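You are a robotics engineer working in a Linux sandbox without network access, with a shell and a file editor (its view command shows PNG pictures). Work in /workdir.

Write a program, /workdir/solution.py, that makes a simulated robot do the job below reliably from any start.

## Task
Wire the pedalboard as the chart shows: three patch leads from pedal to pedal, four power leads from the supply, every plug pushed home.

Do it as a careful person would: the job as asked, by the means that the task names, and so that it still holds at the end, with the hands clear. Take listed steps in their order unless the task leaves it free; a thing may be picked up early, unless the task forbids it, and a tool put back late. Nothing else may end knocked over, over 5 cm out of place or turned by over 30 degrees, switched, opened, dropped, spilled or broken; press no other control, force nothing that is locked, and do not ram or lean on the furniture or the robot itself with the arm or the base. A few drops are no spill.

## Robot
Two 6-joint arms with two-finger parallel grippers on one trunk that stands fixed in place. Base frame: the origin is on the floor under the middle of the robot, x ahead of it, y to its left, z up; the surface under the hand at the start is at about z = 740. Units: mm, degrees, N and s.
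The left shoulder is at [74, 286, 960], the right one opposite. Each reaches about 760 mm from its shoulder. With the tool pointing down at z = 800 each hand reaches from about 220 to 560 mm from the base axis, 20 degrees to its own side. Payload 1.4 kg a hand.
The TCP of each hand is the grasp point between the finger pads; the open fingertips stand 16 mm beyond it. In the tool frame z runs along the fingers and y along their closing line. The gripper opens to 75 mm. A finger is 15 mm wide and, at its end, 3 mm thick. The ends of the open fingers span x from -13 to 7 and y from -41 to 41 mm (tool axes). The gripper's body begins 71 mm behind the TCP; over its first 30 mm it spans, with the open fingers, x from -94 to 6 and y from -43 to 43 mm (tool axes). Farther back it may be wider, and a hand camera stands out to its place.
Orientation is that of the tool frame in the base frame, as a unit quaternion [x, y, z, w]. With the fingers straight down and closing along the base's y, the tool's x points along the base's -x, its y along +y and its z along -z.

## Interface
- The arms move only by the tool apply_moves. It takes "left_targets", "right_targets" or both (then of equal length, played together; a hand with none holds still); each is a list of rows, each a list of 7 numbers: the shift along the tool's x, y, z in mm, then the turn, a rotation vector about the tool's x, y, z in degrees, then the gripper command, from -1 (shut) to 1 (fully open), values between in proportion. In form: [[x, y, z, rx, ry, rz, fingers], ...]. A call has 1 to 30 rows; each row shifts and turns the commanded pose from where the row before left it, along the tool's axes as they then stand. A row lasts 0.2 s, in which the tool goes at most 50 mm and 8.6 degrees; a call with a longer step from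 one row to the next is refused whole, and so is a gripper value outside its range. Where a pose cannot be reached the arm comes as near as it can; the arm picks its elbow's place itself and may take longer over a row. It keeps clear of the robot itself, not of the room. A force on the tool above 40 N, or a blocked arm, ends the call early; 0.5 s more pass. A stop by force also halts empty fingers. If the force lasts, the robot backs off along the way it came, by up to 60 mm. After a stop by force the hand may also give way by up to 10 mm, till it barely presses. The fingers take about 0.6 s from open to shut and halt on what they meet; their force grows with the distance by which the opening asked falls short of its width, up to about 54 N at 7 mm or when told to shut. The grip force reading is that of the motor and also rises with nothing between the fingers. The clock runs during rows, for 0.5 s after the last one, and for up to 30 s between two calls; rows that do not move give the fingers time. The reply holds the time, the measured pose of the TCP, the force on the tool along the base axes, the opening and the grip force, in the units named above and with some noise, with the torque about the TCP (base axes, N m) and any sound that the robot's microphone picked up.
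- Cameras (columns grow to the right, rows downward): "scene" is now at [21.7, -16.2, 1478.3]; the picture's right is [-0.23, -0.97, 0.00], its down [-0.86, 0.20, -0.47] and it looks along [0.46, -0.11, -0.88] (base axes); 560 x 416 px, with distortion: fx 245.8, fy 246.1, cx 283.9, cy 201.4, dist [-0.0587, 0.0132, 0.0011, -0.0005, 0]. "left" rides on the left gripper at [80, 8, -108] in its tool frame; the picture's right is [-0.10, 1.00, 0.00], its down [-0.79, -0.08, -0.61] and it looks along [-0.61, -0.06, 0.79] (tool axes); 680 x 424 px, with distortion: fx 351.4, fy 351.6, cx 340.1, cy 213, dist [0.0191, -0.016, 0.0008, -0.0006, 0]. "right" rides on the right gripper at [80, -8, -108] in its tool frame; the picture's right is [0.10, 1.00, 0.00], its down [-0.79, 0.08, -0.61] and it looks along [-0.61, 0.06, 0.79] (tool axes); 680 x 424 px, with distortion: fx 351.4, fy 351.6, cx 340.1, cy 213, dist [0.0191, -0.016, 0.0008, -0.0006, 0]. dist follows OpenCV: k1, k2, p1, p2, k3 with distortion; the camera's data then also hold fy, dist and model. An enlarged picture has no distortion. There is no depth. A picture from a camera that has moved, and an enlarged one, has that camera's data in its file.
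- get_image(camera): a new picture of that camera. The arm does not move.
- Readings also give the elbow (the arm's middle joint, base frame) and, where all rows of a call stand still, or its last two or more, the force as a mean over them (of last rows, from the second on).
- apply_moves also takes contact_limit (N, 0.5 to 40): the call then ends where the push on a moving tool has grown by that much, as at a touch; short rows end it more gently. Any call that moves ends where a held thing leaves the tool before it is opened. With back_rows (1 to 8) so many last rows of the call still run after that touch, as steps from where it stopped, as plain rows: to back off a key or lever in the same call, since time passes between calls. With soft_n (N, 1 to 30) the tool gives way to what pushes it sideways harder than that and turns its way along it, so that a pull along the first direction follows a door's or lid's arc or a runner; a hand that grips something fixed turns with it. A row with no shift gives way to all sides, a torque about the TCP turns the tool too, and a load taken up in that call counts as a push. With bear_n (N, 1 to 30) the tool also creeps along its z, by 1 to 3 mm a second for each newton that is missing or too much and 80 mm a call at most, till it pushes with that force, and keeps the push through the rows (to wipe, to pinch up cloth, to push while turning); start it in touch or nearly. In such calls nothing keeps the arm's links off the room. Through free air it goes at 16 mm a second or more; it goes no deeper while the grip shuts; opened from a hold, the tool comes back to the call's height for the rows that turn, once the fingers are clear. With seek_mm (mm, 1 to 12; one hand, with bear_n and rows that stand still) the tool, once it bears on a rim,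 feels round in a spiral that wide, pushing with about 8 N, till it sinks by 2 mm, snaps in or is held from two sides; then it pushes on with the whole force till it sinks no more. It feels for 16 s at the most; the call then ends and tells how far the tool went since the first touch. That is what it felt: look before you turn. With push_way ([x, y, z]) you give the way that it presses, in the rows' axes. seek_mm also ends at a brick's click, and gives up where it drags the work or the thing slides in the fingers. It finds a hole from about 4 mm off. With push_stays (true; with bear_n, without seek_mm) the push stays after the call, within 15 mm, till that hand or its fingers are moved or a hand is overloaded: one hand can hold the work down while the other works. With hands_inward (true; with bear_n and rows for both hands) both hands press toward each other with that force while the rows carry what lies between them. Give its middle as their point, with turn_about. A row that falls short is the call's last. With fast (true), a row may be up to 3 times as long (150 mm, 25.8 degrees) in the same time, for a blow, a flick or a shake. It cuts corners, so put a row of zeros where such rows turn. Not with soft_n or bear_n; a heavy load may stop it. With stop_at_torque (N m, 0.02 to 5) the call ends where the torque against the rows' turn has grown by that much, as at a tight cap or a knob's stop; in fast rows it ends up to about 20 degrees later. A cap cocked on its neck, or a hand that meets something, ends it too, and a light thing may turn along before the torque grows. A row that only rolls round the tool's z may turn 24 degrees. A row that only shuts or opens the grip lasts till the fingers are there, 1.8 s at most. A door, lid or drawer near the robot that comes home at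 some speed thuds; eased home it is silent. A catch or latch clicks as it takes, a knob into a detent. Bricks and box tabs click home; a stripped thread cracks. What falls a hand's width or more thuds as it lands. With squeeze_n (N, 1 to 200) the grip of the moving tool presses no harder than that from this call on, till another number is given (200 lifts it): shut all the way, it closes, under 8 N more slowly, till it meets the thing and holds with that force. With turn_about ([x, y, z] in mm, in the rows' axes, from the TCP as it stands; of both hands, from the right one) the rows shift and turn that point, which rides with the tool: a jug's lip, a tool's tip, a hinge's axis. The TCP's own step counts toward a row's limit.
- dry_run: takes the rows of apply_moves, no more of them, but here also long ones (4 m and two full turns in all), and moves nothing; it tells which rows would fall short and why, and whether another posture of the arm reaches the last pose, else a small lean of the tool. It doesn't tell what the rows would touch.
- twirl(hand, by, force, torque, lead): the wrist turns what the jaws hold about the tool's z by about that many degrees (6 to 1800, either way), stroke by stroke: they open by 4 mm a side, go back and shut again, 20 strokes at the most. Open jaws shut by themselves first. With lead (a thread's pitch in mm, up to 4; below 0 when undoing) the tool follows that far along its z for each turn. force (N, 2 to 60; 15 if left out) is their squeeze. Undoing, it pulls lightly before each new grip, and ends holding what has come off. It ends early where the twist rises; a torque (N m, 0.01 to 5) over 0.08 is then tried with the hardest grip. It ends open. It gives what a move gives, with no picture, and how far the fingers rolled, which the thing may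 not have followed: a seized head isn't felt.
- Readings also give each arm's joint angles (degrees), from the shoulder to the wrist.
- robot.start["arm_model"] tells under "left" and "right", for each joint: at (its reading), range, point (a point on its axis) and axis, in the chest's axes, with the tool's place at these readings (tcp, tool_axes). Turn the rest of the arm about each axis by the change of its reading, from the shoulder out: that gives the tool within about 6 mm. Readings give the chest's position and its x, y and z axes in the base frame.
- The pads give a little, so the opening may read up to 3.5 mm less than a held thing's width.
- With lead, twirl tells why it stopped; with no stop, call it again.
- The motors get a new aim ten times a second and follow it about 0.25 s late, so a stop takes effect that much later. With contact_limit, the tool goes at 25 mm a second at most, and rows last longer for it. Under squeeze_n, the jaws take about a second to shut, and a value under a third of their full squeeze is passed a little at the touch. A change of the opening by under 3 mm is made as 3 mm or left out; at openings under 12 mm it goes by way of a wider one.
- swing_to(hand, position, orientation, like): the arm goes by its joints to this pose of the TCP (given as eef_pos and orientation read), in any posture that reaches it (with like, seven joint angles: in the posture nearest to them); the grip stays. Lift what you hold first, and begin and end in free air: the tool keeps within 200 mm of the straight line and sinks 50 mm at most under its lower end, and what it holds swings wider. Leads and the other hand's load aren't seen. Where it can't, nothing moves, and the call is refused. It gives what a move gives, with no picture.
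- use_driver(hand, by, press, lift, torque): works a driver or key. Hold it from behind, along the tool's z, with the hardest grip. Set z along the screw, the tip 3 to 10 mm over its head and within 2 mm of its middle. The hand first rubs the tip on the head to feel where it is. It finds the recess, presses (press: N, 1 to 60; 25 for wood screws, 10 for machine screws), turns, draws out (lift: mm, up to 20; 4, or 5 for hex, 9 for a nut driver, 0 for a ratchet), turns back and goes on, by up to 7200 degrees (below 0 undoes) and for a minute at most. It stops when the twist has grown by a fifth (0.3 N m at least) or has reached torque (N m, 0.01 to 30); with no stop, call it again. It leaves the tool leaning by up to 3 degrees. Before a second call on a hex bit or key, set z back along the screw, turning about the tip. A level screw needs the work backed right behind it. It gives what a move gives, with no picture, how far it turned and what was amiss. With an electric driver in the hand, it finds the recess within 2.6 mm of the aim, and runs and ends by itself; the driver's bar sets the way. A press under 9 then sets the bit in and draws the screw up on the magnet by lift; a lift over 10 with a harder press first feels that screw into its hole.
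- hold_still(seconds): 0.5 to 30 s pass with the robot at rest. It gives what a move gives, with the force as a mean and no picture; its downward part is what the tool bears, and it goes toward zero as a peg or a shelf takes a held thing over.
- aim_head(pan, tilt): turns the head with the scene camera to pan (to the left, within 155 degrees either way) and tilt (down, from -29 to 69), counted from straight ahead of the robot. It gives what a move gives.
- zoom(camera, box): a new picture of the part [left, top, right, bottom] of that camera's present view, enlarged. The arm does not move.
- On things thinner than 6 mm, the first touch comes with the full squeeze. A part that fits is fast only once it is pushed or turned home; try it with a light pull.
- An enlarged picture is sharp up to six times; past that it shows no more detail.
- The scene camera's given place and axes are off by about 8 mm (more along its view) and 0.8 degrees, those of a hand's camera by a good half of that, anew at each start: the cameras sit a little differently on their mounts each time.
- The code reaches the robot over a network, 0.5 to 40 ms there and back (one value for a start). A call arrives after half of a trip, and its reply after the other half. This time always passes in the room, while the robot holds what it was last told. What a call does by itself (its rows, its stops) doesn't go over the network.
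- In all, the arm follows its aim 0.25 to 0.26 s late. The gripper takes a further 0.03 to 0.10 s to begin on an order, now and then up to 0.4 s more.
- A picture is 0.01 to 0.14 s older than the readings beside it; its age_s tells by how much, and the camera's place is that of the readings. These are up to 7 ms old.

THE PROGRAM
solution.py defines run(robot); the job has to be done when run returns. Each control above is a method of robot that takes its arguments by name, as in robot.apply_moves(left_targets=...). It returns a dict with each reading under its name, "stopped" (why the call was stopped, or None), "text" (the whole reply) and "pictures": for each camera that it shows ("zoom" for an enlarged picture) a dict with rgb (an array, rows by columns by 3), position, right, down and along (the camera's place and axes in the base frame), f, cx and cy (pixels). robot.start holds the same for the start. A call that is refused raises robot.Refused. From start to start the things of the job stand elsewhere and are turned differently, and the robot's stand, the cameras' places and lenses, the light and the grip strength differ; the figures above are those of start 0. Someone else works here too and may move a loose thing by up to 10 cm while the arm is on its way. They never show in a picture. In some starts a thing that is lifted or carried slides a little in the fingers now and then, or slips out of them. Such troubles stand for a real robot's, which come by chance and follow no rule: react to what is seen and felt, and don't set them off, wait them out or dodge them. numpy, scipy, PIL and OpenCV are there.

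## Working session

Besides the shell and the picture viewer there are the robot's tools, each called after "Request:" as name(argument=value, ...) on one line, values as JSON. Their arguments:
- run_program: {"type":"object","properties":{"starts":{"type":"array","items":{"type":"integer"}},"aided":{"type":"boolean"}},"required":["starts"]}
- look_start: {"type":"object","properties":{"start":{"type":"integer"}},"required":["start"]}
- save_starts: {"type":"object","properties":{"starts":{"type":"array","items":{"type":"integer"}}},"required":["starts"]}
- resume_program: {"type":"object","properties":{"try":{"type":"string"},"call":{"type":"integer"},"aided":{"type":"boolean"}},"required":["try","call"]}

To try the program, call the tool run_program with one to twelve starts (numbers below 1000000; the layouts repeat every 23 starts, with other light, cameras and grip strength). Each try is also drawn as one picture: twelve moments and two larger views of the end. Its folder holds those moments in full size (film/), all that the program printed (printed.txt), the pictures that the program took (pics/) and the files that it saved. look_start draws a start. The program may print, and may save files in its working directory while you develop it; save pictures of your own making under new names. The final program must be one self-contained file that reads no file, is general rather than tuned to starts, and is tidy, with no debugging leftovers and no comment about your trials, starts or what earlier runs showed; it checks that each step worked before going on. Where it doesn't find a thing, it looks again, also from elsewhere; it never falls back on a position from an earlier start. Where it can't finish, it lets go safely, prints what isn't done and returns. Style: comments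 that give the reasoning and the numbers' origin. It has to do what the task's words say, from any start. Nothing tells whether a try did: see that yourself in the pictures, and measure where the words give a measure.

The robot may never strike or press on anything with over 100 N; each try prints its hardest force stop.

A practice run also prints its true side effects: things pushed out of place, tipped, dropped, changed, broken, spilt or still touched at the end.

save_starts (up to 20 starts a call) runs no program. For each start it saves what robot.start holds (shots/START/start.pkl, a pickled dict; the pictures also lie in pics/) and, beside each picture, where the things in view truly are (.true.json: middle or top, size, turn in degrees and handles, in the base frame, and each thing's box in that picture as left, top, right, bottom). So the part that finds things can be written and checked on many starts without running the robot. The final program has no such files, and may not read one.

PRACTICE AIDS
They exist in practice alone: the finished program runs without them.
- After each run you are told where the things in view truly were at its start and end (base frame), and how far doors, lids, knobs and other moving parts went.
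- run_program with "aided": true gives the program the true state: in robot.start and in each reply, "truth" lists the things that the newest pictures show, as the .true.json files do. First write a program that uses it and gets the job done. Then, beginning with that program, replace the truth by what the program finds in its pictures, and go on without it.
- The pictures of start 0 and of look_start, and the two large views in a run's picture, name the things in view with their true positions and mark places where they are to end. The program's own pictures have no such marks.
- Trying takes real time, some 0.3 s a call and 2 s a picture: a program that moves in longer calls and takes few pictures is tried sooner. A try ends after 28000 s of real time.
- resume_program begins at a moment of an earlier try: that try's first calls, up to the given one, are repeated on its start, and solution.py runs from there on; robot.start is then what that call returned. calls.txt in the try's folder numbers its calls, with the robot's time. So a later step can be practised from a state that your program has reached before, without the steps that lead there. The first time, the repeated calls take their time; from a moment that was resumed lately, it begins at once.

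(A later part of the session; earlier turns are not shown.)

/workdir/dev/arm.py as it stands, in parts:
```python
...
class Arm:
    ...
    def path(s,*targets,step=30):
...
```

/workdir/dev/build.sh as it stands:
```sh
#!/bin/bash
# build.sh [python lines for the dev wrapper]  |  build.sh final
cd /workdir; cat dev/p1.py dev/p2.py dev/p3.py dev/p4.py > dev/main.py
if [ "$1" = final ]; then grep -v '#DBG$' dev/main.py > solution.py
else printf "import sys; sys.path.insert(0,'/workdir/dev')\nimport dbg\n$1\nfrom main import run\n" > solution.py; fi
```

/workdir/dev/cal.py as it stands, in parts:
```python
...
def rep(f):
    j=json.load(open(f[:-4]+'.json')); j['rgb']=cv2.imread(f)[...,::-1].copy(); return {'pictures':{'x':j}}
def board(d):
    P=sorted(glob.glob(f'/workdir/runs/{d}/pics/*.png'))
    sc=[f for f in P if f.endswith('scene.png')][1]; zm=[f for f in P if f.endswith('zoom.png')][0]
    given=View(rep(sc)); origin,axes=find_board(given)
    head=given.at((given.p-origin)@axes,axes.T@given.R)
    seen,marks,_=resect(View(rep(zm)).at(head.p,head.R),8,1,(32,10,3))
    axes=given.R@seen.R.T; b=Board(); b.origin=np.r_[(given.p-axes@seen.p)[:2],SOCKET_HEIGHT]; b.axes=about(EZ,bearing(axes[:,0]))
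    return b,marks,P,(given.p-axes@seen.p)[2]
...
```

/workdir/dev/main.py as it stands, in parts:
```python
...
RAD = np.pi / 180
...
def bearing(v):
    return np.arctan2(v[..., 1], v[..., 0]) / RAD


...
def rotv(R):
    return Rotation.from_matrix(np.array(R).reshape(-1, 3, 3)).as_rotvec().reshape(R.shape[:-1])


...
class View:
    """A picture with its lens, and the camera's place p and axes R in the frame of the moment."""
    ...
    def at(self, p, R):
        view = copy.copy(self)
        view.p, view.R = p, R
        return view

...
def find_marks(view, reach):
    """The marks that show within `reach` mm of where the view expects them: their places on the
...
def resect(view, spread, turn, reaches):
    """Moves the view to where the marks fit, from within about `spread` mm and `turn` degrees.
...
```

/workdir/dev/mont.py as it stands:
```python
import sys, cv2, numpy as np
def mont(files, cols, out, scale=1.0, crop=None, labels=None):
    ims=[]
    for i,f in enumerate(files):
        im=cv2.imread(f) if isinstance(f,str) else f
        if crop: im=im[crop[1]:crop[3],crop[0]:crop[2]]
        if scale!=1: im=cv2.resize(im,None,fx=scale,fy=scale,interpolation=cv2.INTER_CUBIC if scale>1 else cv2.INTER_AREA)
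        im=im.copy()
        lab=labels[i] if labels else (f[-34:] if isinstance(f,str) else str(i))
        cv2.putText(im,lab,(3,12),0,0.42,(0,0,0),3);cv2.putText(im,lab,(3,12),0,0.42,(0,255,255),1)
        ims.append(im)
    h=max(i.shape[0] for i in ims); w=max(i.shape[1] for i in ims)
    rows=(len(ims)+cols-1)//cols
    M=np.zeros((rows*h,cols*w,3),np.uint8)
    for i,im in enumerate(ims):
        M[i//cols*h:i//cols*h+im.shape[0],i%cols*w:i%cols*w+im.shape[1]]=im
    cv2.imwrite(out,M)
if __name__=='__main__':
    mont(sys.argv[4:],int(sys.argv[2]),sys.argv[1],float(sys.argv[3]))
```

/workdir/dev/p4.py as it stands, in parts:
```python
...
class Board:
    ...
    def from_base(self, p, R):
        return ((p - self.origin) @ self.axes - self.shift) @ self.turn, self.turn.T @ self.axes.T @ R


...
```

```bash
cd /workdir/dev; cat off.py; cat dbg.py; head -60 /workdir/runs/064_start419/calls.txt | cut -c1-200
```

```text
import sys,os; os.environ['OMP_NUM_THREADS']=os.environ['OPENBLAS_NUM_THREADS']='1'
sys.path.insert(0,'/workdir/dev')
import pickle,glob,time,numpy as np,cv2,dbg,main
from main import *
from mont import mont
class Fake:
    Refused=Exception
    def __init__(s,n): s.start=pickle.load(open(f'/workdir/shots/{n}/start.pkl','rb'))
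def oldview(v):
    w=View.__new__(View); w.rgb,w.size,w.f,w.centre,w.dist,w.p,w.R=v.rgb,v.size,v.f,v.c,v.dist,v.p,v.R; return w
def oldjob(n):
    b,wide,vs,_=pickle.load(open(glob.glob(f'/workdir/runs/02[01]_start{n}/scene.pkl')[0],'rb'))
    job=Job(Fake(n)); job.board.origin,job.board.axes=b; job.head=oldview(wide); it=iter([oldview(v) for v in vs]*3)
    job.scene=lambda X:next(it)
    return job
def draw(view,kind,p,R,im=None,col=(0,255,0)):
    ends,faces=body_edges(kind); im=view.rgb[...,::-1].copy() if im is None else im
    seen=(np.einsum('ei,efi->ef',(view.p-p)@R-ends[:,0],faces)>0).any(-1)
    for a,b in view.project(p+ends@R.T)[seen]:
        for t in np.linspace(0,1,max(2,int(np.linalg.norm(a-b)/7))):
            x,y=np.round(a+t*(b-a)).astype(int)
            if 0<=x<im.shape[1] and 0<=y<im.shape[0]: im[y:y+2,x:x+2]=col
    return im
def fits(d,nums=None,out='/workdir/dev/m1.png',cols=5,h=380):
    ims=[];labs=[]
    for f in sorted(glob.glob(f'/workdir/runs/{d}*/d*_fit.pkl')):
        n=int(os.path.basename(f)[1:4])
        if nums and n not in nums: continue
        v,kind,m,A,sp,tu,p,R,s=pickle.load(open(f,'rb'))[:9]; v=dbg.unpack(v)
        im=v.rgb[...,::-1].copy()
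        if kind.width<11: im=np.uint8(255*(im/255.)**.7)
        im=draw(v,kind,p,R,im); k=h/max(im.shape[:2]); ims.append(cv2.resize(im,None,fx=k,fy=k,interpolation=cv2.INTER_AREA)); labs.append('%d %.2f'%(n,s))
    mont(ims,cols,out,labels=labs)
def state(run,rnd):
    """job, views of the survey of this round"""
    d=f'/workdir/runs/{run}/'; L=open(d+'log.txt').read().split('== round ')
    blk=[b for b in L if b.startswith(f'{rnd} ')][0]; call=int(blk.split()[2])
    import re
    n=[int(x) for x in re.findall(r'<d(\d+)>',blk) if os.path.exists(d+'d%s_survey.pkl'%x)][0]
    job,_=pickle.load(open(d+'ck%03d.pkl'%call,'rb')); vs,seated,leads=pickle.load(open(d+'d%03d_survey.pkl'%n,'rb'))[:3]
    fresh=Job(Fake(int(run.split('start')[1])%23))
    for k,v in fresh.__dict__.items(): job.__dict__.setdefault(k,v)
    return job,[dbg.unpack(v) for v in vs]
def plan_at(run,rnd):
    job,vs=state(run,rnd); t=time.time(); plan,leads=job.survey(vs); t1=time.time()
    P=Planner(job,vs[0],plan,leads); st=P.steps(); print('##',run,rnd,round(t1-t,1),round(time.time()-t1,1))
    if st: dbg.step(job,st)
    return job,P,st
"""Recording for development only."""
import pickle, time, copy, os, sys, numpy as np, cv2
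np.set_printoptions(precision=1,suppress=True,linewidth=220,legacy='1.25')
lags=[]; ON=False; forecast={}; N=[0]; T0=time.time(); F=None; CALLS=[0]; NOW=[0]; RESUME=None; STOP=99; ROUND=[0]
def fmt(a):
    if isinstance(a,(float,np.floating)): return '%.2f'%a
    if isinstance(a,(list,tuple)): return '('+' '.join(map(fmt,a))+')'
    if isinstance(a,np.ndarray): return '['+' '.join('%.1f'%x for x in a.ravel())+']'
    return str(a)
def log(*a):
    s=' '.join(map(fmt,a))
    if F: F.write(s+'\n'); F.flush()
    elif not ON: print(s)
def pack(v):
    v=copy.copy(v); v.rgb=cv2.imencode('.png',v.rgb)[1]; return v
def unpack(v):
    v=copy.copy(v); v.rgb=cv2.imdecode(v.rgb,1); return v
def save(tag,x):
    if not ON: return
    N[0]+=1; pickle.dump(x,open('d%03d_%s.pkl'%(N[0],tag),'wb')); log('   <d%03d>'%N[0])
class Rec:
    def __init__(s,r): s.r=r; s.start=r.start; s.Refused=r.Refused
    def __getattr__(s,n):
        def f(**k):
            CALLS[0]+=1; r=getattr(s.r,n)(**k); NOW[0]=r.get('t',NOW[0]); return r
        return f
def attach(job,robot):
    job.robot=robot
    for a in job.arms: a.robot=robot
def begin(job):
    global ON,F
    ON=True; F=open('log.txt','w'); robot=Rec(job.robot)
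    if RESUME:
        fresh=job; job,CALLS[0]=pickle.load(open(RESUME,'rb')); job.prepare=lambda: True
        for k,v in fresh.__dict__.items(): job.__dict__.setdefault(k,v)
    attach(job,robot); return job
def end(job): log('END calls',CALLS[0],'t',NOW[0],'real',time.time()-T0,'cpu',time.process_time()); print('calls',CALLS[0],'real',round(time.time()-T0))
def checkpoint(job):
    if not ON: return
    ROUND[0]+=1
    r=job.robot; attach(job,None); w=job.__dict__.pop('prepare',None)
    for a in job.arms: a.reply={k:v for k,v in a.reply.items() if k!='pictures'}
    pickle.dump((job,CALLS[0]),open('ck%03d.pkl'%CALLS[0],'wb')); attach(job,r)
    log('== round',ROUND[0],'call',CALLS[0],'t',NOW[0],'real',time.time()-T0)
    if ROUND[0]>STOP: raise sys.modules[type(job).__module__].Miss('debug stop')
def mark(job,*a):
    if not ON: return
    r=job.robot; attach(job,None); w=job.__dict__.pop('prepare',None)
    for x in job.arms: x.reply={k:v for k,v in x.reply.items() if k!='pictures'}
    pickle.dump((job,CALLS[0],a),open('mk%03d.pkl'%CALLS[0],'wb')); attach(job,r); log('  mark',CALLS[0])
def load(robot,f):
    global ON,F
    ON=True; F=open('log.txt','w'); job,CALLS[0],a=pickle.load(open(f,'rb')); attach(job,Rec(robot)); return (job,*a)
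def reply(r):
    x=[l for l in r['text'].split('\n') if l and not l.startswith(('left','right','t:','chest','head')) and (r['stopped'] or not l.startswith('(stops so') or 'heard' in l)]
    x=[l for l in x if r['stopped'] or not l.startswith('stops so')]+[l for l in r['text'].split('\n') if 'reach' in l]
    if x: log('  !',x)
LAST=[None,None]
def fit(view,*a):
    LAST[:]=a[-2:]
    if ON: save('fit',(pack(view),*a))
def hover(plan,plug,near):
    log('  near',[((p.middle-plug.middle)[:2],p.heading-plug.heading,p.score) for p in near]); save('hover',(plan.rgb,plan.low,plug,near))
def push(force,tip,rot,arm): log('    F',force,tip,rot,np.array(arm.reply[arm.name+'_force']))
def survey(job,plan,leads,views):
    if not ON: return
    save('survey',([pack(v) for v in views],dict(job.seated),leads))
    im=plan.rgb[...,::-1].copy()
    for l in leads:
        for p in l.course[::2]:
            i,j=np.round(p[:2]-plan.low).astype(int)
            if 0<=i<im.shape[0] and 0<=j<im.shape[1]: im[i,j]=(0,255,0)
        for p in l.plugs:
            a=(p.middle[:2]-plan.low)[::-1]; d=np.array([np.sin(np.radians(p.heading)),np.cos(np.radians(p.heading))])
            cv2.line(im,tuple(map(int,a)),tuple(map(int,a+d*22)),(255,0,255),1)
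    cv2.imwrite('plan%02d.png'%ROUND[0],im[::-1,::-1])
def step(job,steps):
    for s in steps[:3]:
        log(' step' if s is steps[0] else '    or',s.cost,s.lead.colour,s.plug.middle[:2],s.plug.heading,s.grasp.arm.name,*(["TUG",s.grasp.kind.grip] if s.grasp.kind.grip>20 else []),s.grasp.style,s.grasp.aside[:2],s.socket,(s.way[-1][0],np.degrees(np.arctan2(-s.way[-1][1][0,1],s.way[-1][1][1,1]))) if s.socket is None else forecast.get(id(s.way),''))
    forecast.clear()
1 4.6 s apply_moves
2 8.7 s apply_moves
3 9.8 s aim_head
4 9.8 s get_image
5 9.9 s zoom
6 13.8 s apply_moves
7 13.8 s get_image
8 17.5 s apply_moves
9 17.6 s get_image
10 20.6 s apply_moves
11 20.6 s get_image
12 22.3 s apply_moves
13 22.3 s get_image
14 25.5 s apply_moves
15 25.5 s get_image
16 29.1 s apply_moves
17 29.2 s get_image
18 31.9 s apply_moves
19 31.9 s get_image
20 35.9 s apply_moves
21 36.0 s get_image
22 38.9 s apply_moves
23 38.9 s get_image
24 43.6 s apply_moves
25 47.5 s apply_moves
26 47.6 s get_image
27 51.7 s apply_moves
28 51.7 s get_image
29 54.6 s apply_moves
30 54.6 s get_image
31 56.2 s apply_moves
32 56.3 s get_image
33 59.3 s apply_moves
34 59.3 s get_image
35 65.4 s apply_moves
36 65.4 s zoom
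37 65.4 s zoom
38 75.2 s apply_moves
39 75.2 s get_image
40 76.4 s apply_moves
41 77.5 s apply_moves
42 83.3 s apply_moves
43 83.3 s zoom
44 83.3 s zoom
45 93.2 s apply_moves
46 93.2 s get_image
47 94.4 s apply_moves
48 95.5 s apply_moves
49 101.3 s apply_moves
50 101.3 s zoom
51 101.3 s zoom
52 111.3 s apply_moves
53 112.0 s apply_moves
54 112.0 s get_image
55 112.1 s zoom
56 112.7 s zoom
57 114.1 s apply_moves
58 115.2 s apply_moves
59 116.3 s apply_moves
60 117.5 s apply_moves
```

```bash
cd /workdir/dev; cat > cal2.py <<'E'
from cal import *
import sys
d=sys.argv[1]
b,marks,P,z=board(d); print(b.origin,bearing(b.axes[:,0]),marks,z)
for side in ('left','right'):
  for f in [f for f in sorted(P,key=lambda f:int(os.path.basename(f).split('_')[0])) if f.endswith(side+'.png')][1:10 if side=='left' else 6]:
    v=View(rep(f)); v=v.at(*b.from_base(v.p,v.R))
    out=[]
    for reaches in ((64,24,10,3),(32,10,3)):
        s,m,_=resect(v,35,9,reaches); out.append((len(find_marks(v,reaches[0])[0]),m,s.p-v.p,rotv(s.R@v.R.T)/RAD))
    dbg.log(f[-13:],*out)
E
python cal2.py 064_start419
```

```text
[524.3  45.8 781. ] -2.370395435430299 53 790.2420404483111
/008_left.png (25 36 [-0.0 13.0 11.3] [-0.5 2.9 1.1]) (25 36 [-0.1 13.0 11.2] [-0.5 2.9 1.1])
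/011_left.png (20 29 [0.8 19.9 3.3] [-0.9 2.6 1.0]) (18 29 [0.9 19.9 3.4] [-0.9 2.6 1.0])
/013_left.png (19 30 [-3.0 14.9 5.5] [-0.1 2.9 0.7]) (19 30 [-2.9 14.9 5.5] [-0.1 2.9 0.7])
/015_left.png (7 5 [-3.5 4.7 19.5] [0.9 3.4 2.9]) (6 5 [-3.5 4.7 19.6] [0.9 3.4 2.9])
/018_left.png (16 22 [5.0 4.0 4.3] [0.5 3.2 1.3]) (14 22 [5.0 4.0 4.3] [0.5 3.2 1.3])
/020_left.png (12 27 [-4.9 11.6 0.9] [0.1 2.8 0.2]) (10 27 [-5.0 11.6 0.7] [0.1 2.7 0.2])
/023_left.png (22 40 [-3.2 13.8 6.3] [-1.1 2.5 0.7]) (22 40 [-3.2 13.8 6.3] [-1.1 2.5 0.7])
/025_left.png (22 32 [0.7 10.1 6.4] [0.5 3.1 1.0]) (21 32 [0.7 10.1 6.4] [0.5 3.1 1.0])
/028_left.png (19 30 [-4.4 11.8 3.3] [-0.1 2.8 0.3]) (19 30 [-4.4 11.8 3.3] [-0.1 2.8 0.3])
032_right.png (23 39 [10.7 -2.1 8.6] [0.1 2.4 3.5]) (23 39 [10.8 -2.0 8.6] [0.1 2.4 3.5])
034_right.png (14 27 [17.0 -4.1 4.4] [-0.1 1.4 3.8]) (14 27 [17.0 -4.1 4.4] [-0.1 1.4 3.8])
037_right.png (18 29 [8.5 -6.0 6.4] [-1.3 2.8 3.6]) (17 29 [8.4 -6.0 6.4] [-1.3 2.8 3.6])
039_right.png (8 9 [12.5 -4.2 8.1] [-0.4 1.9 3.0]) (6 8 [12.5 -4.1 8.2] [-0.4 1.9 2.9])
041_right.png (14 22 [6.7 2.6 1.6] [-1.6 3.4 2.4]) (13 22 [7.0 2.6 1.8] [-1.6 3.4 2.3])
```

```bash
cd /workdir/dev; sed -n 262,360p p4.py
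```

```text
            found += [(*plan.join(steps, colour, other), None, [plug, other]) for other in plugs[i + 1:]]
            doubt = 25 * (1.2 - plug.score) + 10 * plan.read(plan.off_table, plug.middle)
            found.append((40 + doubt, plan.course(steps[:whole]), None, [plug]))
        for cost, course, socket, ends in sorted(found, key=lambda lead: lead[0]):
            used = any(end is other for end in [*ends, socket] if end for other in taken)
            if cost < 50 and not used and (socket or len(ends) <= loose_ends):
                leads.append(Lead(colour, ends, socket, course))
                dbg.log(' lead', colour, socket, round(cost), [(p.middle[:2].round(), round(p.heading), round(p.score, 2)) for p in ends])  #DBG
                taken += [*ends, socket]
                loose_ends -= 0 if socket else len(ends)
        return leads

    # Taking a plug and laying it down.

    def measure(self, arm, kind, middle, axes, *doubts):
        """The edge fit of a plug that lies or sits near this pose; also the camera's view."""
        p, R = arm.pose()
        view = arm.in_room(arm.zoom((body_corners(kind, middle, axes, 7) - p) @ R))
        # Its cable may have rolled it onto an edge, half a face round; then other edges show.
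        fits = [fit_plug(view, kind, middle, axes @ about(EX, roll), *doubts) for roll in (0, 22.5)]
        return *max(fits, key=lambda fit: fit[2]), view

    def take(self, colour, plug, grasp, eye):
        """Takes a plug, or its cable, that was seen so from `eye`."""
        arm, kind = grasp.arm, grasp.kind
        by_cable, pads = kind.grip > kind.body, pads_on(kind, *plug[:2])
        p, R = grip_pose(kind, np.r_[plug.middle[:2], TABLE + kind.width / 2], plug.heading, *grasp.style)
        arm.width = opening_for(kind, grasp.style.skew)
        arm.go((np.r_[p[:2], 70], R), (p + (HOVER + max(14 * grasp.aside.any(), 30 * by_cable)) * EZ, R), swing=True)
        view = arm.look()[0]
        plan = Plan([view], pads - 120, pads + 120)
        if not by_cable:
            return self.close_on(grasp, *self.find_plug(arm, colour, plug, eye, view, plan))
        # The cable may ride on the arches. It is where the two cameras' lines of sight meet.
        side, z, _ = corners(np.arange(-8, 9), np.arange(TABLE + 2, 16, 2), (0,)).T
        piece = pads + np.outer((-8, 0, 8), towards(plug.heading))
        X = eye.drop(piece, z[:, None]) + np.outer(side, towards(plug.heading + 90))[:, None]
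        shown = plan.read(plan.ridges[colour], view.drop(X, plan.HEIGHT)).mean(1)
        i = np.argmax(shown - np.abs(side) / 30 - z / 300)
        dbg.log('  cable', side[i], z[i], shown[i])  #DBG
        if shown[i] < .3:
            raise Miss('its cable no longer lies where it was seen')
        middle = X[i, 1] + plug.middle - pads
        return self.close_on(grasp, np.r_[middle[:2], max(z[i] - 3, TABLE + kind.width / 2)], about(EZ, plug.heading))

    def find_plug(self, arm, colour, plug, eye, view, plan):
        """A plug's middle and axes, as the hand camera shows them."""
        def shows(middle):
            return plan.read(cv2.blur(plan.masks[colour], (11, 11)), view.drop(middle, plan.HEIGHT))

        def fitted(guess, axes, level=False):
            doubts = ((3, 1.5, .8), (12, 3, 5)) if level else ((3, 1.5, 5), (12, 6, 5))
            middle, turned, strength, _ = self.measure(arm, kind, guess, axes, *doubts, level)
            dbg.log('  hover', (middle - guess) @ axes, 'z', middle[2] - lying, [pitch_of(axes), pitch_of(turned)], rotv(axes.T @ turned) / RAD, strength)  #DBG
            if strength < 1.3 or norm(view.drop(middle, guess[2]) - guess) > 7:      # weak edges, or those of something else
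                middle, turned, strength = guess, axes, min(strength, 1.3)
            elif middle[2] - lying < 2.5 and pitch_of(turned) < STEEP:      # the fit is least sure of its distance
                middle = view.drop(middle, np.clip(middle[2], lying - .7, lying))
            # Seen end on a plug has few edges, and they are the more easily matched by chance.
            return strength - .012 * max(pitch_of(turned), 0), middle, turned

        kind = KIND[colour]
        lying = TABLE + kind.width / 2
        flat = np.r_[plug.middle[:2], lying]
        near = [other for other in plan.plugs(colour, plug.heading + np.arange(-20., 21, 10)) if norm(other.middle - plug.middle) < 25]
        dbg.hover(plan, plug, near)  #DBG
        guesses = [flat] if shows(flat) > .3 or near else []
        if near:      # in this slanting view a plug's outline seems 4 mm farther off than its body is
            nearer = 4 * towards(heading_of(arm.pose()[1]))
            seen = view.drop(min((other.middle - nearer for other in near), key=lambda at: norm(at - plug.middle)), lying)
            guesses = [seen] if norm(seen - flat) < 4 else [flat, seen]
        fits = [fitted(guess, about(EZ, plug.heading)) for guess in guesses]
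        if not any(fit[0] > 1.8 for fit in fits):
            # The free fit may have taken the relief for more body, and so the plug for a nearer one.
            fits += [fitted(guess, about(EZ, plug.heading), level=True) for guess in guesses]
            # Or its cable may hold it up: nose on the table, or all of it in the air.
            for height, pitch in ((4, 18), (9, 34), (19, 30), (29, 25)):
                ends = np.outer((1, -1), towards(plug.heading)) * kind.body / 2
                front, rear = eye.drop(flat + ends, lying + height + np.array([-1, 1]) * np.sin(pitch * RAD) * kind.body / 2)
                if shows((front + rear) / 2) > .45:
                    fits.append(fitted((front + rear) / 2, about(EZ, bearing(front - rear)) @ about(EY, pitch)))
        if not fits:
            raise Miss('it no longer lies where it was seen')
        return max(fits, key=lambda fit: fit[0])[1:]

    def close_on(self, grasp, middle, axes):
        """Brings the fingers down round a plug in this pose, and shuts them."""
        arm, kind, heading = grasp.arm, grasp.kind, bearing(axes[:, 0])
        by_cable = kind.grip > kind.body
        middle = middle + (axes[:, 0] - towards(heading)) * (kind.body / 2 - kind.grip)     # as if level at the pads
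        p, R = grip_pose(kind, middle, heading, *grasp.style)
        q, margin = arm.solve(p, R, arm.q)
        if margin < 1:        # the last joint is at its limit: stay a little more askew
            R = about(EZ, -arm.side * np.sign(q[5]) * (1 - max(margin, -8))) @ R
        detour = [(p + grasp.aside + height * EZ, R) for height in (HOVER + 14, 19) if grasp.aside.any()]
        arm.send(arm.route(*detour, (p + 19 * EZ, R)))
        arm.settle(p + 14 * EZ, R, 2, 3)
        left = arm.settle(p, R, 1.5, 2)
        dbg.log('  down', left @ about(EZ, heading), arm.reply[arm.name + '_force'])  #DBG
```

```bash
cd /workdir/dev; ./build.sh "dbg.STOP=6"; cat ../solution.py; cat sum.sh
```

```text
import sys; sys.path.insert(0,'/workdir/dev')
import dbg
dbg.STOP=6
from main import run
#!/bin/bash
# one line per round
for d in "$@"; do echo "## $d"; awk '
/^== round/ {if(l)print l; l=sprintf("r%s c%s",$3,$5); n=0}
/^ step/ {s=$0; sub(/^ step /,"",s); gsub(/\.[0-9]+/,"",s); sub(/ \([0-9]+ \[.*/,"",s); sub(/ \[0 0\]/,"",s); sub(/ \(0 0 30 0\)/,"",s); sub(/None.*/,"LAY",s); l=l" "s}
/  mark/ {n++}
/pushed/ {l=l sprintf(" | %s%s %sN d%.0f",(n>1? n"x ":""),($3=="True"?"ok":"NO"),int($4),$5)}
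/stops so far/ {l=l (/40 N \(the/?" F!":" b")}
/out of reach,/ {l=l" R!"}
/caught/ {l=l" CAUGHT"}
/^  seat/ {g=$0; sub(/^[^]]*\] \[/,"",g); split(g,a," "); l=l" g"a[1]}
/^MISS/ {l=l" "substr($0,1,70)}
/^END/ {print l; print $0}' /workdir/runs/$d/log.txt; done
```

Request:
run_program(starts=[419])

```text
start 419: the program ran to its end; ended at 283 s after 160 calls; force stops 1, the hardest at 69 N; side effects: none; picture: runs/065_start419/film.png
truly, at the start (base frame, mm): orange patch lead middle [316.0, 221.0, 743.0]; orange patch plug middle [312.0, 324.0, 746.0], turned -157.0 degrees; orange patch plug middle [320.0, 118.0, 746.0], turned -157.0 degrees; orange patch lead middle [305.0, -167.0, 743.0]; orange patch plug middle [314.0, -64.0, 746.0], turned -164.0 degrees; orange patch plug middle [297.0, -269.0, 746.0], turned -164.0 degrees; blue patch lead middle [265.0, -20.0, 743.0]; blue patch plug middle [271.0, 160.0, 746.0], turned -164.0 degrees; blue patch plug middle [260.0, -199.0, 746.0], turned -163.0 degrees; black power lead middle [395.0, 71.0, 742.0]; black power plug middle [354.0, 218.0, 745.0], turned -155.0 degrees; black power plug middle [435.0, -76.0, 745.0], turned -155.0 degrees; white power lead middle [409.0, -201.0, 743.0]; white power plug middle [359.0, -105.0, 745.0], turned 17.0 degrees; white power plug middle [457.0, -296.0, 745.0], turned -136.0 degrees; white power lead middle [438.0, 231.0, 742.0]
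truly, at the end (base frame, mm): orange patch lead middle [316.0, 221.0, 743.0]; orange patch plug middle [312.0, 324.0, 746.0], turned -157.0 degrees; orange patch plug middle [320.0, 118.0, 746.0], turned -157.0 degrees; orange patch lead middle [439.0, -141.0, 775.0]; orange patch plug middle [503.0, -130.0, 781.0], turned -94.0 degrees; orange patch plug middle [501.0, -174.0, 781.0], turned -127.0 degrees; blue patch lead middle [264.0, -22.0, 743.0]; blue patch plug middle [267.0, 159.0, 747.0], turned 2.0 degrees; blue patch plug middle [255.0, -202.0, 747.0], turned -4.0 degrees; black power lead middle [395.0, 71.0, 742.0]; black power plug middle [354.0, 218.0, 745.0], turned -155.0 degrees; black power plug middle [435.0, -76.0, 745.0], turned -155.0 degrees; white power lead middle [409.0, -201.0, 743.0]; white power plug middle [359.0, -105.0, 745.0], turned 17.0 degrees; white power plug middle [457.0, -296.0, 745.0], turned -136.0 degrees; white power lead middle [438.0, 231.0, 742.0]
Once more, for it no longer lies where it was seen
Once more, for it no longer lies where it was seen
Once more, for stopped in row 4 (left hand): the force on the tool passed its limit at 69 N (the readings are from after the stop); the commanded pose is now the measured one
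Once more, for it no longer lies where it was seen
Stopped: debug stop
Not done: DRIVE OUT, PHASE IN, PHASE OUT, DELAY IN, DRIVE 9V, supply 1, PHASE 9V, supply 2, supply 3, DELAY 9V, supply 4, REVERB 9V
calls 160 real 334
```

```bash
cd /workdir/runs/065_start419; grep -v 'settle\|^    F\|     step\|<d' log.txt | cut -c1-220 | head -120
```

```text
board 53
  doubt 26.59 5.18
  look left 37 [-0.1 11.5 11.6] [-0.5 2.8 0.9] res [0.0 0.0 0.0] 2
  look left 7 [-1.1 -15.8 1.1] [0.0 -0.4 0.6] res [0.5 -0.3 1.8] 16
  look left 30 [-3.0 4.4 -5.2] [-0.6 0.1 -0.3] res [-0.9 0.5 -2.5] 89
  no marks left 0
  no marks left 0
  look left 27 [1.7 -0.9 0.3] [-0.3 -0.3 0.1] res [0.2 -0.5 -0.7] 16
  tips left [24.6 22.0 -5.4 -29.1] [2.0 5.3 -1.7 -5.3] [-10.9 13.2 4.0 -0.3 -0.0 -0.1] [-17.4 11.0 16.0 1.5 -1.0 -12.7]
  no marks left 0
  tips left [24.3 21.8 -3.3 -21.2] [1.9 4.1 -1.7 -4.1] [-10.9 13.2 4.0 -0.3 -0.0 -0.1] [-15.0 9.9 15.6 1.0 -0.7 -9.8]
  no marks left 3
  tips left [23.0 22.7 -4.3 -18.3] [1.7 3.7 -1.3 -4.1] [-10.9 13.2 4.0 -0.3 -0.0 -0.1] [-13.8 9.8 15.1 0.9 -0.6 -9.1]
  look left 30 [0.3 0.4 -1.1] [-0.1 -0.1 -0.0] res [0.2 0.3 -0.7] 5
  tips left [24.7 20.3 -2.7 -20.9] [1.8 3.8 -1.5 -4.2] [-10.6 13.3 4.7 -0.3 -0.0 -0.1] [-14.1 9.4 15.0 0.7 -0.6 -9.2]
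  doubt 26.80 5.18
  look right 38 [10.6 -1.4 8.4] [0.1 2.3 3.5] res [0.1 0.0 0.0] 3
  look right 28 [2.1 -5.0 -1.8] [0.3 -0.2 0.0] res [-0.2 -0.0 -0.3] 3
  look right 28 [0.8 -1.4 -0.6] [-0.7 0.1 -0.1] res [0.2 -0.2 0.1] 9
  look right 10 [3.2 1.2 -0.9] [-0.2 -0.2 -0.3] res [-0.2 0.6 0.1] 12
  look right 22 [1.2 1.2 -0.4] [0.0 -0.2 0.0] res [0.4 0.4 -0.2] 4
  tips right [0.8 -2.8 1.7 -1.8] [0.0 -0.3 0.2 0.2] [3.0 0.6 -5.7 0.1 -0.3 -0.1] [2.6 0.2 -6.9 0.1 -0.3 0.1]
== round 1 call 35 t 66.10 real 59.05
slid ([0.2 -0.1 0.0] 0.02)
 lead orange None 1 (([-216.0 267.0] 94 1.15) ([-200.0 82.0] -85 1.14))
 lead orange None 2 (([-201.0 -309.0] -91 1.16) ([-195.0 -124.0] 88 1.15))
 lead blue None 2 (([-250.0 99.0] 91 1.19) ([-242.0 -241.0] -89 1.19))
 lead white None 2 (([-40.0 -338.0] -65 1.16) ([-147.0 -153.0] 115 1.12))
 lead white None 5 (([-74.0 82.0] -82 1.16) ([-98.0 299.0] 96 1.16))
 lead black None 4 (([-74.0 -118.0] -71 1.03) ([-171.0 173.0] 106 0.97))
 lead black None 12 (([-93.0 -336.0] -89 0.98) ([-100.0 -35.0] 99 0.77))
 step 10.61 blue [-249.9 99.4] 90.73 left (-16.00 0.00 20.00 0.00) [0.0 0.0] PHASE OUT (0 [-131.3 103.8] [-226.0 -151.9] -117.90)
    or 14.06 blue [-241.9 -240.6] -88.84 left (0.00 0.00 30.00 0.00) [0.0 0.0] DELAY IN (0 [-128.6 -150.9] [-249.8 74.4] 90.00)
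    or 15.01 orange [-200.6 -309.0] -90.64 right (0.00 0.00 20.00 0.00) [0.0 0.0] REVERB IN (0 [-114.9 -244.3] [-190.6 -173.5] 142.00)
  no marks left 0
  near ()
MISS it no longer lies where it was seen
== round 2 call 42 t 84.20 real 73.01
slid ([0.2 -0.1 0.0] 0.02)
 lead orange None 1 (([-216.0 267.0] 94 1.15) ([-200.0 82.0] -85 1.13))
 lead orange None 2 (([-201.0 -309.0] -91 1.16) ([-195.0 -124.0] 88 1.15))
 lead blue None 2 (([-250.0 99.0] 91 1.19) ([-242.0 -241.0] -89 1.19))
 lead white None 2 (([-40.0 -338.0] -65 1.17) ([-147.0 -153.0] 115 1.12))
 lead white None 4 (([-74.0 82.0] -83 1.16) ([-98.0 299.0] 96 1.16))
 lead black None 4 (([-75.0 -118.0] -72 1.02) ([-171.0 173.0] 107 0.96))
 lead black None 12 (([-93.0 -336.0] -89 0.98) ([-100.0 -35.0] 99 0.77))
 step 13.61 blue [-249.9 99.4] 90.73 left (-16.00 0.00 20.00 0.00) [0.0 0.0] PHASE OUT (0 [-131.3 103.8] [-226.0 -151.9] -117.90)
    or 14.08 blue [-241.9 -240.5] -88.86 left (0.00 0.00 30.00 0.00) [0.0 0.0] DELAY IN (0 [-128.6 -150.8] [-249.8 74.4] 90.00)
    or 15.02 orange [-200.6 -309.0] -90.58 right (0.00 0.00 20.00 0.00) [0.0 0.0] REVERB IN (0 [-114.9 -244.3] [-190.6 -173.5] 142.00)
  no marks left 0
  near ()
MISS it no longer lies where it was seen
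== round 3 call 49 t 102.30 real 86.96
slid ([0.2 -0.1 0.0] 0.02)
 lead orange None 1 (([-216.0 267.0] 94 1.15) ([-200.0 82.0] -85 1.14))
 lead orange None 2 (([-201.0 -309.0] -91 1.16) ([-195.0 -124.0] 88 1.15))
 lead blue None 2 (([-250.0 99.0] 91 1.19) ([-242.0 -241.0] -89 1.19))
 lead white None 2 (([-40.0 -338.0] -65 1.16) ([-147.0 -153.0] 115 1.12))
 lead white None 4 (([-74.0 82.0] -82 1.16) ([-98.0 299.0] 96 1.16))
 lead black None 4 (([-75.0 -118.0] -72 1.02) ([-171.0 173.0] 106 0.97))
 lead black None 13 (([-93.0 -336.0] -89 0.98) ([-100.0 -35.0] 99 0.77))
 step 14.04 blue [-241.9 -240.6] -88.88 left (0.00 0.00 30.00 0.00) [0.0 0.0] DELAY IN (0 [-128.6 -150.9] [-249.8 74.4] 90.01)
    or 15.01 orange [-200.6 -309.0] -90.65 right (0.00 0.00 20.00 0.00) [0.0 0.0] REVERB IN (0 [-114.9 -244.3] [-190.6 -173.5] 142.00)
    or 15.42 blue [-241.9 -240.6] -88.88 right (27.00 0.00 30.00 0.00) [0.0 0.0] DELAY IN (0 [-128.6 -150.9] [-249.8 74.4] 90.01)
  no marks left 0
  near (([-2.3 -2.3] -11.81 0.63))
  hover [3.8 -3.2 5.0] z 4.95 (-0.00 -1.43) [8.8 -2.0 -7.6] 0.77
  hover [11.1 -4.5 -0.1] z -0.06 (-0.00 0.24) [9.9 -0.4 -7.0] 0.78
  ! (stops so far: 1, the hardest at 69 N stopped in row 4 (left hand): the force on the tool passed its limit at 69 N (the readings are from after the stop); the commanded pose is now the measured one)
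MISS stopped in row 4 (left hand): the force on the tool passed its limit at 69 N (the readings are from after the stop); the commanded pose is now the measured one
== round 4 call 67 t 132.40 real 115.26
slid ([0.2 -0.1 0.0] 0.02)
 lead orange None 1 (([-216.0 267.0] 94 1.15) ([-200.0 82.0] -85 1.14))
 lead orange None 2 (([-201.0 -309.0] -91 1.15) ([-195.0 -124.0] 88 1.15))
 lead blue None 2 (([-246.0 -244.0] -90 1.19) ([-252.0 98.0] 94 1.18))
 lead white None 2 (([-40.0 -338.0] -65 1.16) ([-147.0 -153.0] 115 1.12))
 lead white None 4 (([-74.0 82.0] -83 1.16) ([-98.0 299.0] 96 1.16))
 lead black None 4 (([-75.0 -118.0] -72 1.02) ([-171.0 173.0] 107 0.97))
 lead black None 12 (([-93.0 -336.0] -89 0.97) ([-100.0 -35.0] 99 0.77))
 step 15.03 orange [-200.6 -309.0] -90.68 right (0.00 0.00 20.00 0.00) [0.0 0.0] REVERB IN (0 [-114.9 -244.3] [-190.6 -173.5] 142.00)
    or 16.26 orange [-216.0 266.9] 94.02 left (0.00 0.00 30.00 0.00) [0.0 0.0] DRIVE OUT (0 [-120.0 230.3] [-183.4 148.1] -143.03)
    or 16.73 blue [-245.9 -243.9] -90.42 right (27.00 0.00 30.00 0.00) [0.0 0.0] DELAY IN (0 [-130.0 -152.0] [-251.6 71.0] 90.89)
  no marks right 0
  near (([-2.1 -5.1] -1.17 1.12))
  hover [2.7 1.9 -1.6] z -1.65 (-0.00 0.53) [0.3 0.5 -1.0] 2.32
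  down [-0.3 0.1 -1.1] (-1.60 -0.30 4.40)
  grip 12.00 [0.7 0.1 1.1]
  lags (2)
  hold [0.7 0.8 -0.5] [0.8 -0.3 0.2] 2.28 at [13.5 0.8 -10.2] 12.00
  lags (3 3 3 3 3 2)
  look right 19 [-0.3 0.2 0.1] [0.1 0.1 -0.1] res [-0.1 0.2 0.1] 2
  target [0.2 -0.2 0.0]
  hold [0.4 -0.9 -0.7] [0.1 -0.7 -0.1] 2.21 at [13.6 -0.1 -10.6] 12.00
  mark 91
  brace -22.16 30.00 25.00 0.00 give 0.66 apart 132.57 q [29.1 65.8 42.8 43.3 89.5 -3.8] 0.81
  touch [0.9 2.6 14.5] (4.00 -1.40 7.50)
  ! (heard: snap)
  pushed -212.16 True 10.50 32.90
  look right 20 [-0.5 -0.0 0.2] [0.0 0.1 -0.1] res [-0.3 0.0 0.2] 2
  target [0.5 0.1 0.0]
  seat REVERB IN [0.5 0.1 -0.3] [-0.1 0.1 0.0] [0.1 0.7 0.3] 2.69
== round 5 call 109 t 196.40 real 204.79
slid ([0.3 -0.1 0.0] 0.03)
 lead orange None 1 (([-216.0 267.0] 94 1.15) ([-200.0 82.0] -85 1.14))
 lead orange REVERB IN 3 (([-181.0 -155.0] 148 1.15))
 lead blue None 2 (([-246.0 -244.0] -90 1.19) ([-252.0 98.0] 94 1.18))
 lead white None 4 (([-74.0 82.0] -82 1.16) ([-98.0 299.0] 96 1.16))
 lead white None 7 (([-40.0 -338.0] -65 1.16) ([-148.0 -153.0] 115 1.16))
 lead black None 5 (([-75.0 -118.0] -71 1.05) ([-171.0 173.0] 106 0.97))
 lead black None 15 (([-93.0 -336.0] -89 0.97) ([-100.0 -35.0] 99 0.78))
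 step 0.67 orange [-181.2 -155.2] 147.67 right (0.00 0.00 20.00 0.00) [0.0 0.0] DELAY OUT 
  no marks right 0
  near (([-8.1 1.9] -1.73 1.16))
  hover [-0.2 -0.4 1.9] z 1.85 (-0.00 8.69) [35.3 8.0 -4.1] 2.12
  down [-0.5 -0.6 -0.8] (-1.80 -1.30 1.10)
  grip 12.60 [0.3 0.4 0.7]
  lags (3)
  hold [-0.5 1.4 0.4] [-2.7 -2.0 0.3] 1.88 at [12.6 1.4 -9.4] 12.60
  lags (4 2 3 3 2)
  look right 24 [-0.4 -0.4 0.2] [-0.1 0.0 0.4] res [-0.3 -0.4 0.2] 12
```

```bash
cd /workdir/runs; grep -h '  tips' 058*/log.txt 063*/log.txt 05[0-7]*/log.txt | cut -c1-200 | head -70
```

```text
  tips left [1.0 -3.2 0.0 -1.8] [0.3 -0.3 -0.3 0.2] [4.6 2.2 -6.4 -0.2 -0.4 0.1] [3.6 1.9 -6.8 -0.3 -0.4 0.3]
  tips right [0.8 0.9 0.4 3.3] [0.1 -0.4 0.2 0.4] [-6.5 1.8 6.3 -0.2 -0.3 -0.0] [-6.1 1.7 7.0 -0.2 -0.3 0.4]
  tips left [0.9 -6.1 0.8 -5.0] [0.5 -0.4 -0.2 0.1] [1.0 0.0 -4.6 0.1 -0.4 -0.0] [-0.4 -0.4 -6.5 0.1 -0.4 0.1]
  tips right [7.0 3.2 6.9 2.8] [0.2 0.0 0.2 -0.1] [6.2 -0.7 -6.8 -0.0 -0.2 0.1] [6.5 -3.7 -5.5 -0.1 -0.1 -0.2]
  tips left [1.4 3.9 -0.4 4.8] [0.1 -0.1 -0.2 0.1] [-2.9 -1.9 -2.6 0.4 -0.0 0.1] [-2.2 -2.0 -0.4 0.3 -0.0 0.3]
  tips right [0.1 1.0 -3.1 1.8] [0.4 -0.1 -0.6 -0.1] [9.3 -3.3 -4.0 0.2 0.1 -0.0] [8.9 -2.6 -2.1 0.2 0.0 0.3]
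  tips left [3.9 0.7 1.0 -0.9] [0.6 0.0 -0.2 -0.1] [-2.2 1.5 2.2 -0.1 -0.4 0.0] [-2.9 0.4 3.5 -0.1 -0.5 -0.6]
  tips right [5.1 -1.1 4.3 -2.6] [0.8 0.0 -0.1 -0.2] [5.8 -1.3 -4.6 0.3 -0.3 -0.1] [4.9 -3.2 -4.9 0.4 -0.4 -0.5]
  tips left [-1.7 -1.3 -2.2 -3.2] [0.1 0.2 -0.5 -0.4] [0.4 3.4 6.7 0.1 -0.0 -0.1] [-0.2 4.0 6.2 0.1 -0.0 -0.4]
  tips right [-0.1 -1.6 -1.8 -1.5] [0.3 -0.5 -0.5 -0.1] [-0.8 -2.5 -3.5 0.4 -0.4 -0.0] [-1.5 -2.0 -3.3 0.4 -0.4 0.1]
  tips left [-1.1 -2.0 -2.8 -2.0] [0.3 0.0 -0.8 -0.3] [-1.2 -2.9 0.8 -0.1 -0.0 0.0] [-2.1 -2.3 0.9 -0.1 -0.1 0.1]
  tips right [2.8 -3.3 -0.3 -2.4] [1.1 -0.3 -0.8 0.0] [-1.9 -0.3 9.5 -0.5 -0.3 -0.1] [-3.1 -0.5 9.6 -0.5 -0.4 0.2]
  tips left [0.5 -1.1 -2.6 -0.9] [0.8 -0.2 -1.1 0.0] [0.3 -1.3 -5.8 0.2 -0.1 0.0] [-0.6 -0.9 -5.0 0.2 -0.2 0.1]
  tips right [2.2 -0.5 -0.1 1.5] [0.6 -0.4 -0.2 0.3] [-8.0 0.8 6.9 -0.1 -0.1 -0.1] [-8.3 0.5 7.9 -0.2 -0.1 0.3]
  tips left [-1.6 -2.7 -2.4 -2.0] [0.2 -0.1 -0.4 -0.1] [-1.0 -0.6 -3.5 0.3 -0.5 -0.1] [-2.0 0.1 -3.9 0.3 -0.5 0.1]
  tips right [3.7 -2.1 4.0 -2.8] [0.6 -0.2 0.3 0.1] [4.0 -1.7 -6.7 0.1 0.0 0.1] [3.2 -3.2 -7.6 0.1 -0.0 -0.3]
  tips left [0.7 1.1 -0.6 2.1] [0.1 -0.1 -0.1 0.1] [1.3 -2.6 2.4 0.2 -0.5 -0.0] [1.3 -2.6 3.6 0.2 -0.5 0.2]
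  tips right [-1.7 -0.2 -5.2 0.2] [0.5 -0.1 -0.6 -0.1] [0.4 0.2 2.1 0.3 -0.2 0.0] [-0.4 1.7 3.7 0.4 -0.2 0.4]
  tips left [0.8 -0.1 -0.3 -0.3] [0.2 0.0 -0.1 -0.1] [-3.1 5.3 -0.1 0.0 -0.2 -0.0] [-3.4 5.1 0.4 0.0 -0.3 -0.1]
  tips right [1.1 -3.0 0.1 -3.9] [0.5 0.1 -0.4 -0.3] [-0.8 -1.6 -0.4 0.1 -0.3 -0.0] [-2.0 -1.8 -1.0 0.2 -0.3 -0.2]
  tips left [-0.9 -1.0 -0.9 -1.7] [0.0 0.1 -0.2 -0.2] [3.8 2.8 -3.4 0.1 -0.3 0.0] [3.5 3.1 -4.0 0.1 -0.3 -0.1]
  tips right [0.1 -0.2 0.0 0.4] [0.0 -0.1 0.0 0.1] [-2.3 -1.3 2.7 -0.1 0.1 0.0] [-2.3 -1.3 2.8 -0.1 0.1 0.2]
  tips left [-2.3 -3.0 -2.9 -3.3] [0.3 0.1 -0.8 -0.2] [7.5 -0.5 -6.5 0.2 -0.3 0.0] [6.5 0.5 -7.6 0.2 -0.3 0.0]
  tips right [2.4 -2.6 0.2 -2.7] [0.9 -0.2 -0.6 -0.1] [4.3 -1.2 -1.9 0.4 -0.3 0.0] [3.1 -1.6 -2.0 0.4 -0.4 -0.1]
  tips left [-1.2 1.3 -1.3 0.0] [0.0 0.2 -0.1 -0.2] [-2.5 1.0 1.7 0.2 -0.2 -0.1] [-2.3 1.5 1.8 0.3 -0.2 -0.3]
  tips right [0.9 -1.6 -1.2 -1.5] [0.5 0.0 -0.5 -0.1] [-0.5 1.3 2.4 0.1 -0.0 0.1] [-1.5 1.5 2.9 0.1 -0.1 0.2]
  tips left [1.3 2.3 0.3 2.5] [0.1 0.0 0.0 0.0] [4.7 -2.9 1.5 -0.1 -0.7 -0.0] [5.0 -3.2 2.8 -0.1 -0.7 -0.1]
  tips right [-1.4 -2.0 -3.3 -1.0] [0.1 -0.2 -0.2 0.1] [6.3 1.9 -2.9 -0.0 -0.3 0.0] [5.3 3.0 -2.3 -0.1 -0.3 0.3]
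  tips left [-0.2 -1.4 0.0 -2.8] [0.0 0.2 0.0 -0.3] [-1.9 3.1 0.0 0.2 -0.4 -0.0] [-2.3 3.1 -0.8 0.3 -0.5 -0.3]
  tips right [1.6 -3.5 0.5 -4.2] [0.6 -0.1 -0.4 -0.2] [-3.1 2.6 1.3 -0.1 -0.3 -0.0] [-4.4 2.3 0.5 -0.1 -0.3 -0.2]
  tips left [1.0 -1.3 0.6 -0.3] [0.2 -0.2 0.0 0.1] [3.1 -0.8 -3.1 -0.4 -0.1 0.0] [2.8 -1.1 -3.1 -0.4 -0.1 0.2]
  tips right [4.7 -1.5 4.1 -1.2] [0.8 -0.2 0.0 0.2] [0.1 3.8 1.9 -0.1 -0.2 0.0] [-0.5 2.2 1.6 -0.1 -0.2 -0.1]
  tips left [0.3 -2.6 -0.8 -2.2] [0.2 -0.2 -0.3 0.0] [5.6 0.7 -5.9 0.2 0.1 -0.1] [4.5 0.8 -6.1 0.2 0.0 0.0]
  tips right [2.2 -0.3 -0.2 -1.4] [0.8 0.1 -0.5 -0.3] [2.6 -1.4 -6.4 0.1 -0.2 -0.1] [1.9 -1.7 -5.9 0.2 -0.2 -0.3]
  tips left [3.2 0.4 1.8 -0.2] [0.2 0.0 0.0 -0.1] [-3.7 -5.8 1.5 -0.1 -0.6 0.1] [-4.0 -6.8 2.3 -0.2 -0.6 -0.2]
  tips right [0.1 4.3 -0.2 5.1] [0.0 -0.1 0.2 0.2] [-1.6 -0.4 3.0 0.2 -0.2 -0.0] [-0.5 -0.5 4.7 0.2 -0.2 0.1]
  tips left [1.8 -3.7 0.4 -2.3] [0.6 -0.5 -0.4 0.1] [-1.7 -3.4 3.6 -0.1 -0.0 -0.0] [-2.6 -3.8 3.2 -0.1 -0.1 0.2]
  tips right [5.8 1.6 4.1 1.3] [1.1 -0.3 0.1 0.2] [0.7 4.0 -2.4 0.0 0.1 0.0] [0.7 2.1 -1.3 -0.1 0.1 -0.4]
  tips left [3.4 0.1 0.3 1.0] [0.4 -0.2 -0.3 0.1] [-0.7 5.3 -2.4 -0.1 0.3 0.0] [-1.4 4.4 -0.6 -0.2 0.3 0.0]
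  tips right [4.7 -0.6 4.0 -0.7] [0.7 -0.3 0.2 0.2] [-0.2 -0.9 1.5 -0.2 -0.3 -0.0] [-0.8 -2.5 1.6 -0.2 -0.3 -0.3]
  tips left [2.3 0.2 0.9 0.7] [0.4 -0.2 0.0 0.1] [-4.0 2.0 1.3 -0.3 -0.1 0.0] [-4.2 1.4 2.1 -0.3 -0.2 -0.0]
  tips right [1.4 -0.3 1.1 0.3] [0.3 -0.1 0.0 0.0] [0.7 3.5 2.0 0.0 0.4 -0.1] [0.6 3.1 2.1 0.0 0.4 0.0]
  tips left [-1.4 -5.6 -3.0 -4.4] [0.6 -0.3 -1.1 -0.1] [-0.3 1.5 1.6 0.1 -0.2 -0.1] [-1.9 2.2 0.5 0.1 -0.3 0.2]
  tips right [3.0 0.9 0.6 1.1] [0.4 0.0 -0.3 0.0] [3.8 0.3 -8.3 -0.2 0.0 -0.0] [3.2 -0.4 -6.6 -0.3 0.0 -0.0]
  tips left [-1.3 -0.8 -2.0 -1.0] [0.0 0.1 -0.4 -0.2] [-4.0 5.2 1.6 0.1 -0.7 -0.0] [-4.5 5.7 1.6 0.2 -0.8 -0.0]
  tips right [0.6 -1.8 -1.9 0.1] [0.7 -0.4 -0.6 0.1] [-1.9 6.1 3.0 0.1 -0.4 -0.1] [-2.5 6.5 3.5 0.1 -0.4 0.4]
  tips left [-1.6 -0.8 -4.1 -1.0] [0.4 0.0 -1.0 -0.3] [-3.6 -1.4 6.9 -0.0 -0.2 0.0] [-4.3 -0.4 7.4 0.0 -0.3 0.1]
  tips right [-1.0 -2.1 -2.8 -1.7] [0.3 0.0 -0.5 -0.1] [-1.0 4.6 -1.8 -0.4 -0.5 -0.1] [-1.8 5.5 -1.6 -0.4 -0.6 0.2]
  tips left [3.7 0.0 0.2 0.6] [0.6 -0.5 -0.3 0.2] [-0.7 -1.6 4.0 0.2 -0.3 -0.0] [-1.4 -2.4 5.6 0.1 -0.4 -0.2]
  tips right [3.3 -7.9 4.0 -8.4] [0.6 -0.3 -0.1 -0.2] [3.3 -1.9 -5.6 0.5 -0.0 0.0] [1.1 -3.2 -8.8 0.5 -0.1 -0.1]
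  tips left [4.0 2.0 0.5 1.2] [0.6 -0.1 -0.3 0.0] [-3.1 0.2 6.0 -0.3 0.0 -0.0] [-3.4 -0.7 7.8 -0.3 -0.1 -0.4]
  tips right [1.6 1.1 1.2 2.2] [0.2 -0.3 0.2 0.3] [0.9 3.0 -9.1 -0.2 0.1 -0.1] [1.2 2.4 -8.4 -0.2 0.1 0.1]
  tips left [0.8 -3.3 -0.1 -3.2] [0.4 -0.1 -0.3 0.0] [5.8 1.1 -5.5 0.2 0.0 0.0] [4.7 0.9 -6.3 0.2 -0.0 -0.0]
  tips right [2.6 3.6 2.1 4.2] [0.2 -0.1 0.0 0.1] [-2.7 0.7 3.1 0.3 0.0 0.0] [-1.7 -0.3 4.4 0.2 -0.0 -0.0]
  tips left [-0.4 0.2 -3.2 0.4] [0.5 -0.1 -0.9 -0.1] [0.5 -1.3 3.6 0.2 0.2 0.0] [-0.1 -0.7 4.7 0.3 0.1 0.2]
  tips right [5.6 -0.1 -0.3 1.1] [0.8 -0.2 -0.6 -0.1] [-4.5 0.7 4.5 -0.4 -0.5 -0.0] [-6.1 -0.1 7.7 -0.6 -0.5 0.1]
  tips left [0.5 1.2 -1.8 2.5] [0.2 -0.1 -0.3 0.2] [5.8 3.4 -1.1 0.0 -0.1 -0.1] [5.4 3.6 0.8 -0.1 -0.1 0.1]
  tips right [-0.2 -2.1 -1.2 -0.6] [0.2 -0.2 -0.3 0.1] [3.6 -1.5 -5.2 -0.0 -0.2 0.1] [3.1 -1.0 -5.3 -0.0 -0.2 0.5]
  tips left [-0.5 -1.5 -2.0 0.5] [0.2 -0.4 -0.4 0.3] [3.0 2.1 -4.2 0.1 -0.3 -0.1] [2.4 2.6 -3.6 0.1 -0.3 0.4]
  tips right [5.4 -1.1 1.9 -1.2] [0.9 -0.2 -0.4 0.1] [-5.7 3.3 8.3 0.0 -0.5 0.0] [-7.0 2.1 9.5 0.1 -0.6 -0.0]
  tips left [2.0 2.4 -1.0 2.3] [0.2 0.0 -0.2 0.0] [-8.4 2.0 5.6 0.1 -0.5 0.0] [-8.6 1.8 7.8 0.1 -0.6 -0.0]
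  tips right [-0.7 -5.6 -0.4 -3.9] [0.2 -0.4 -0.1 0.1] [1.0 -0.6 1.7 -0.2 -0.1 0.0] [-0.1 -0.2 -0.1 -0.2 -0.1 0.5]
  tips left [3.2 1.9 0.5 1.6] [0.5 -0.2 -0.2 0.0] [-4.7 -2.7 10.2 -0.0 0.1 -0.1] [-4.9 -3.4 11.8 -0.1 0.0 -0.3]
  tips right [2.4 2.3 2.4 3.1] [0.2 -0.1 0.0 0.1] [0.8 7.1 3.4 0.1 -0.1 -0.1] [1.5 6.1 4.0 -0.0 -0.1 -0.0]
  tips left [-1.6 -2.6 -2.6 -3.4] [0.3 0.1 -0.8 -0.3] [6.6 -0.1 1.1 0.3 0.1 -0.0] [5.7 0.5 0.3 0.4 0.1 -0.1]
  tips right [-0.2 -0.8 -2.5 -1.3] [0.4 0.1 -0.7 -0.2] [-3.6 -3.4 2.8 0.2 -0.2 0.0] [-4.4 -2.7 3.4 0.2 -0.3 0.1]
  tips left [0.4 0.5 -2.2 0.6] [0.3 0.0 -0.5 0.0] [-3.8 -1.4 5.6 0.3 0.5 0.0] [-4.4 -1.2 7.0 0.3 0.5 0.0]
  tips right [5.4 -3.9 4.7 -2.9] [1.1 -0.6 0.0 0.4] [0.3 1.9 0.3 0.2 -0.1 -0.0] [-0.9 0.1 -0.7 0.1 -0.0 -0.1]
  tips left [2.7 -0.8 1.1 -0.2] [0.5 -0.3 -0.1 0.2] [0.0 -0.4 -0.6 0.1 0.1 -0.1] [-0.5 -1.1 -0.0 0.1 -0.0 -0.1]
  tips right [4.5 -2.0 2.1 0.0] [1.1 -0.6 -0.4 0.4] [-1.0 0.7 7.0 -0.1 0.2 -0.0] [-1.7 -0.3 7.3 -0.1 0.2 0.3]
```

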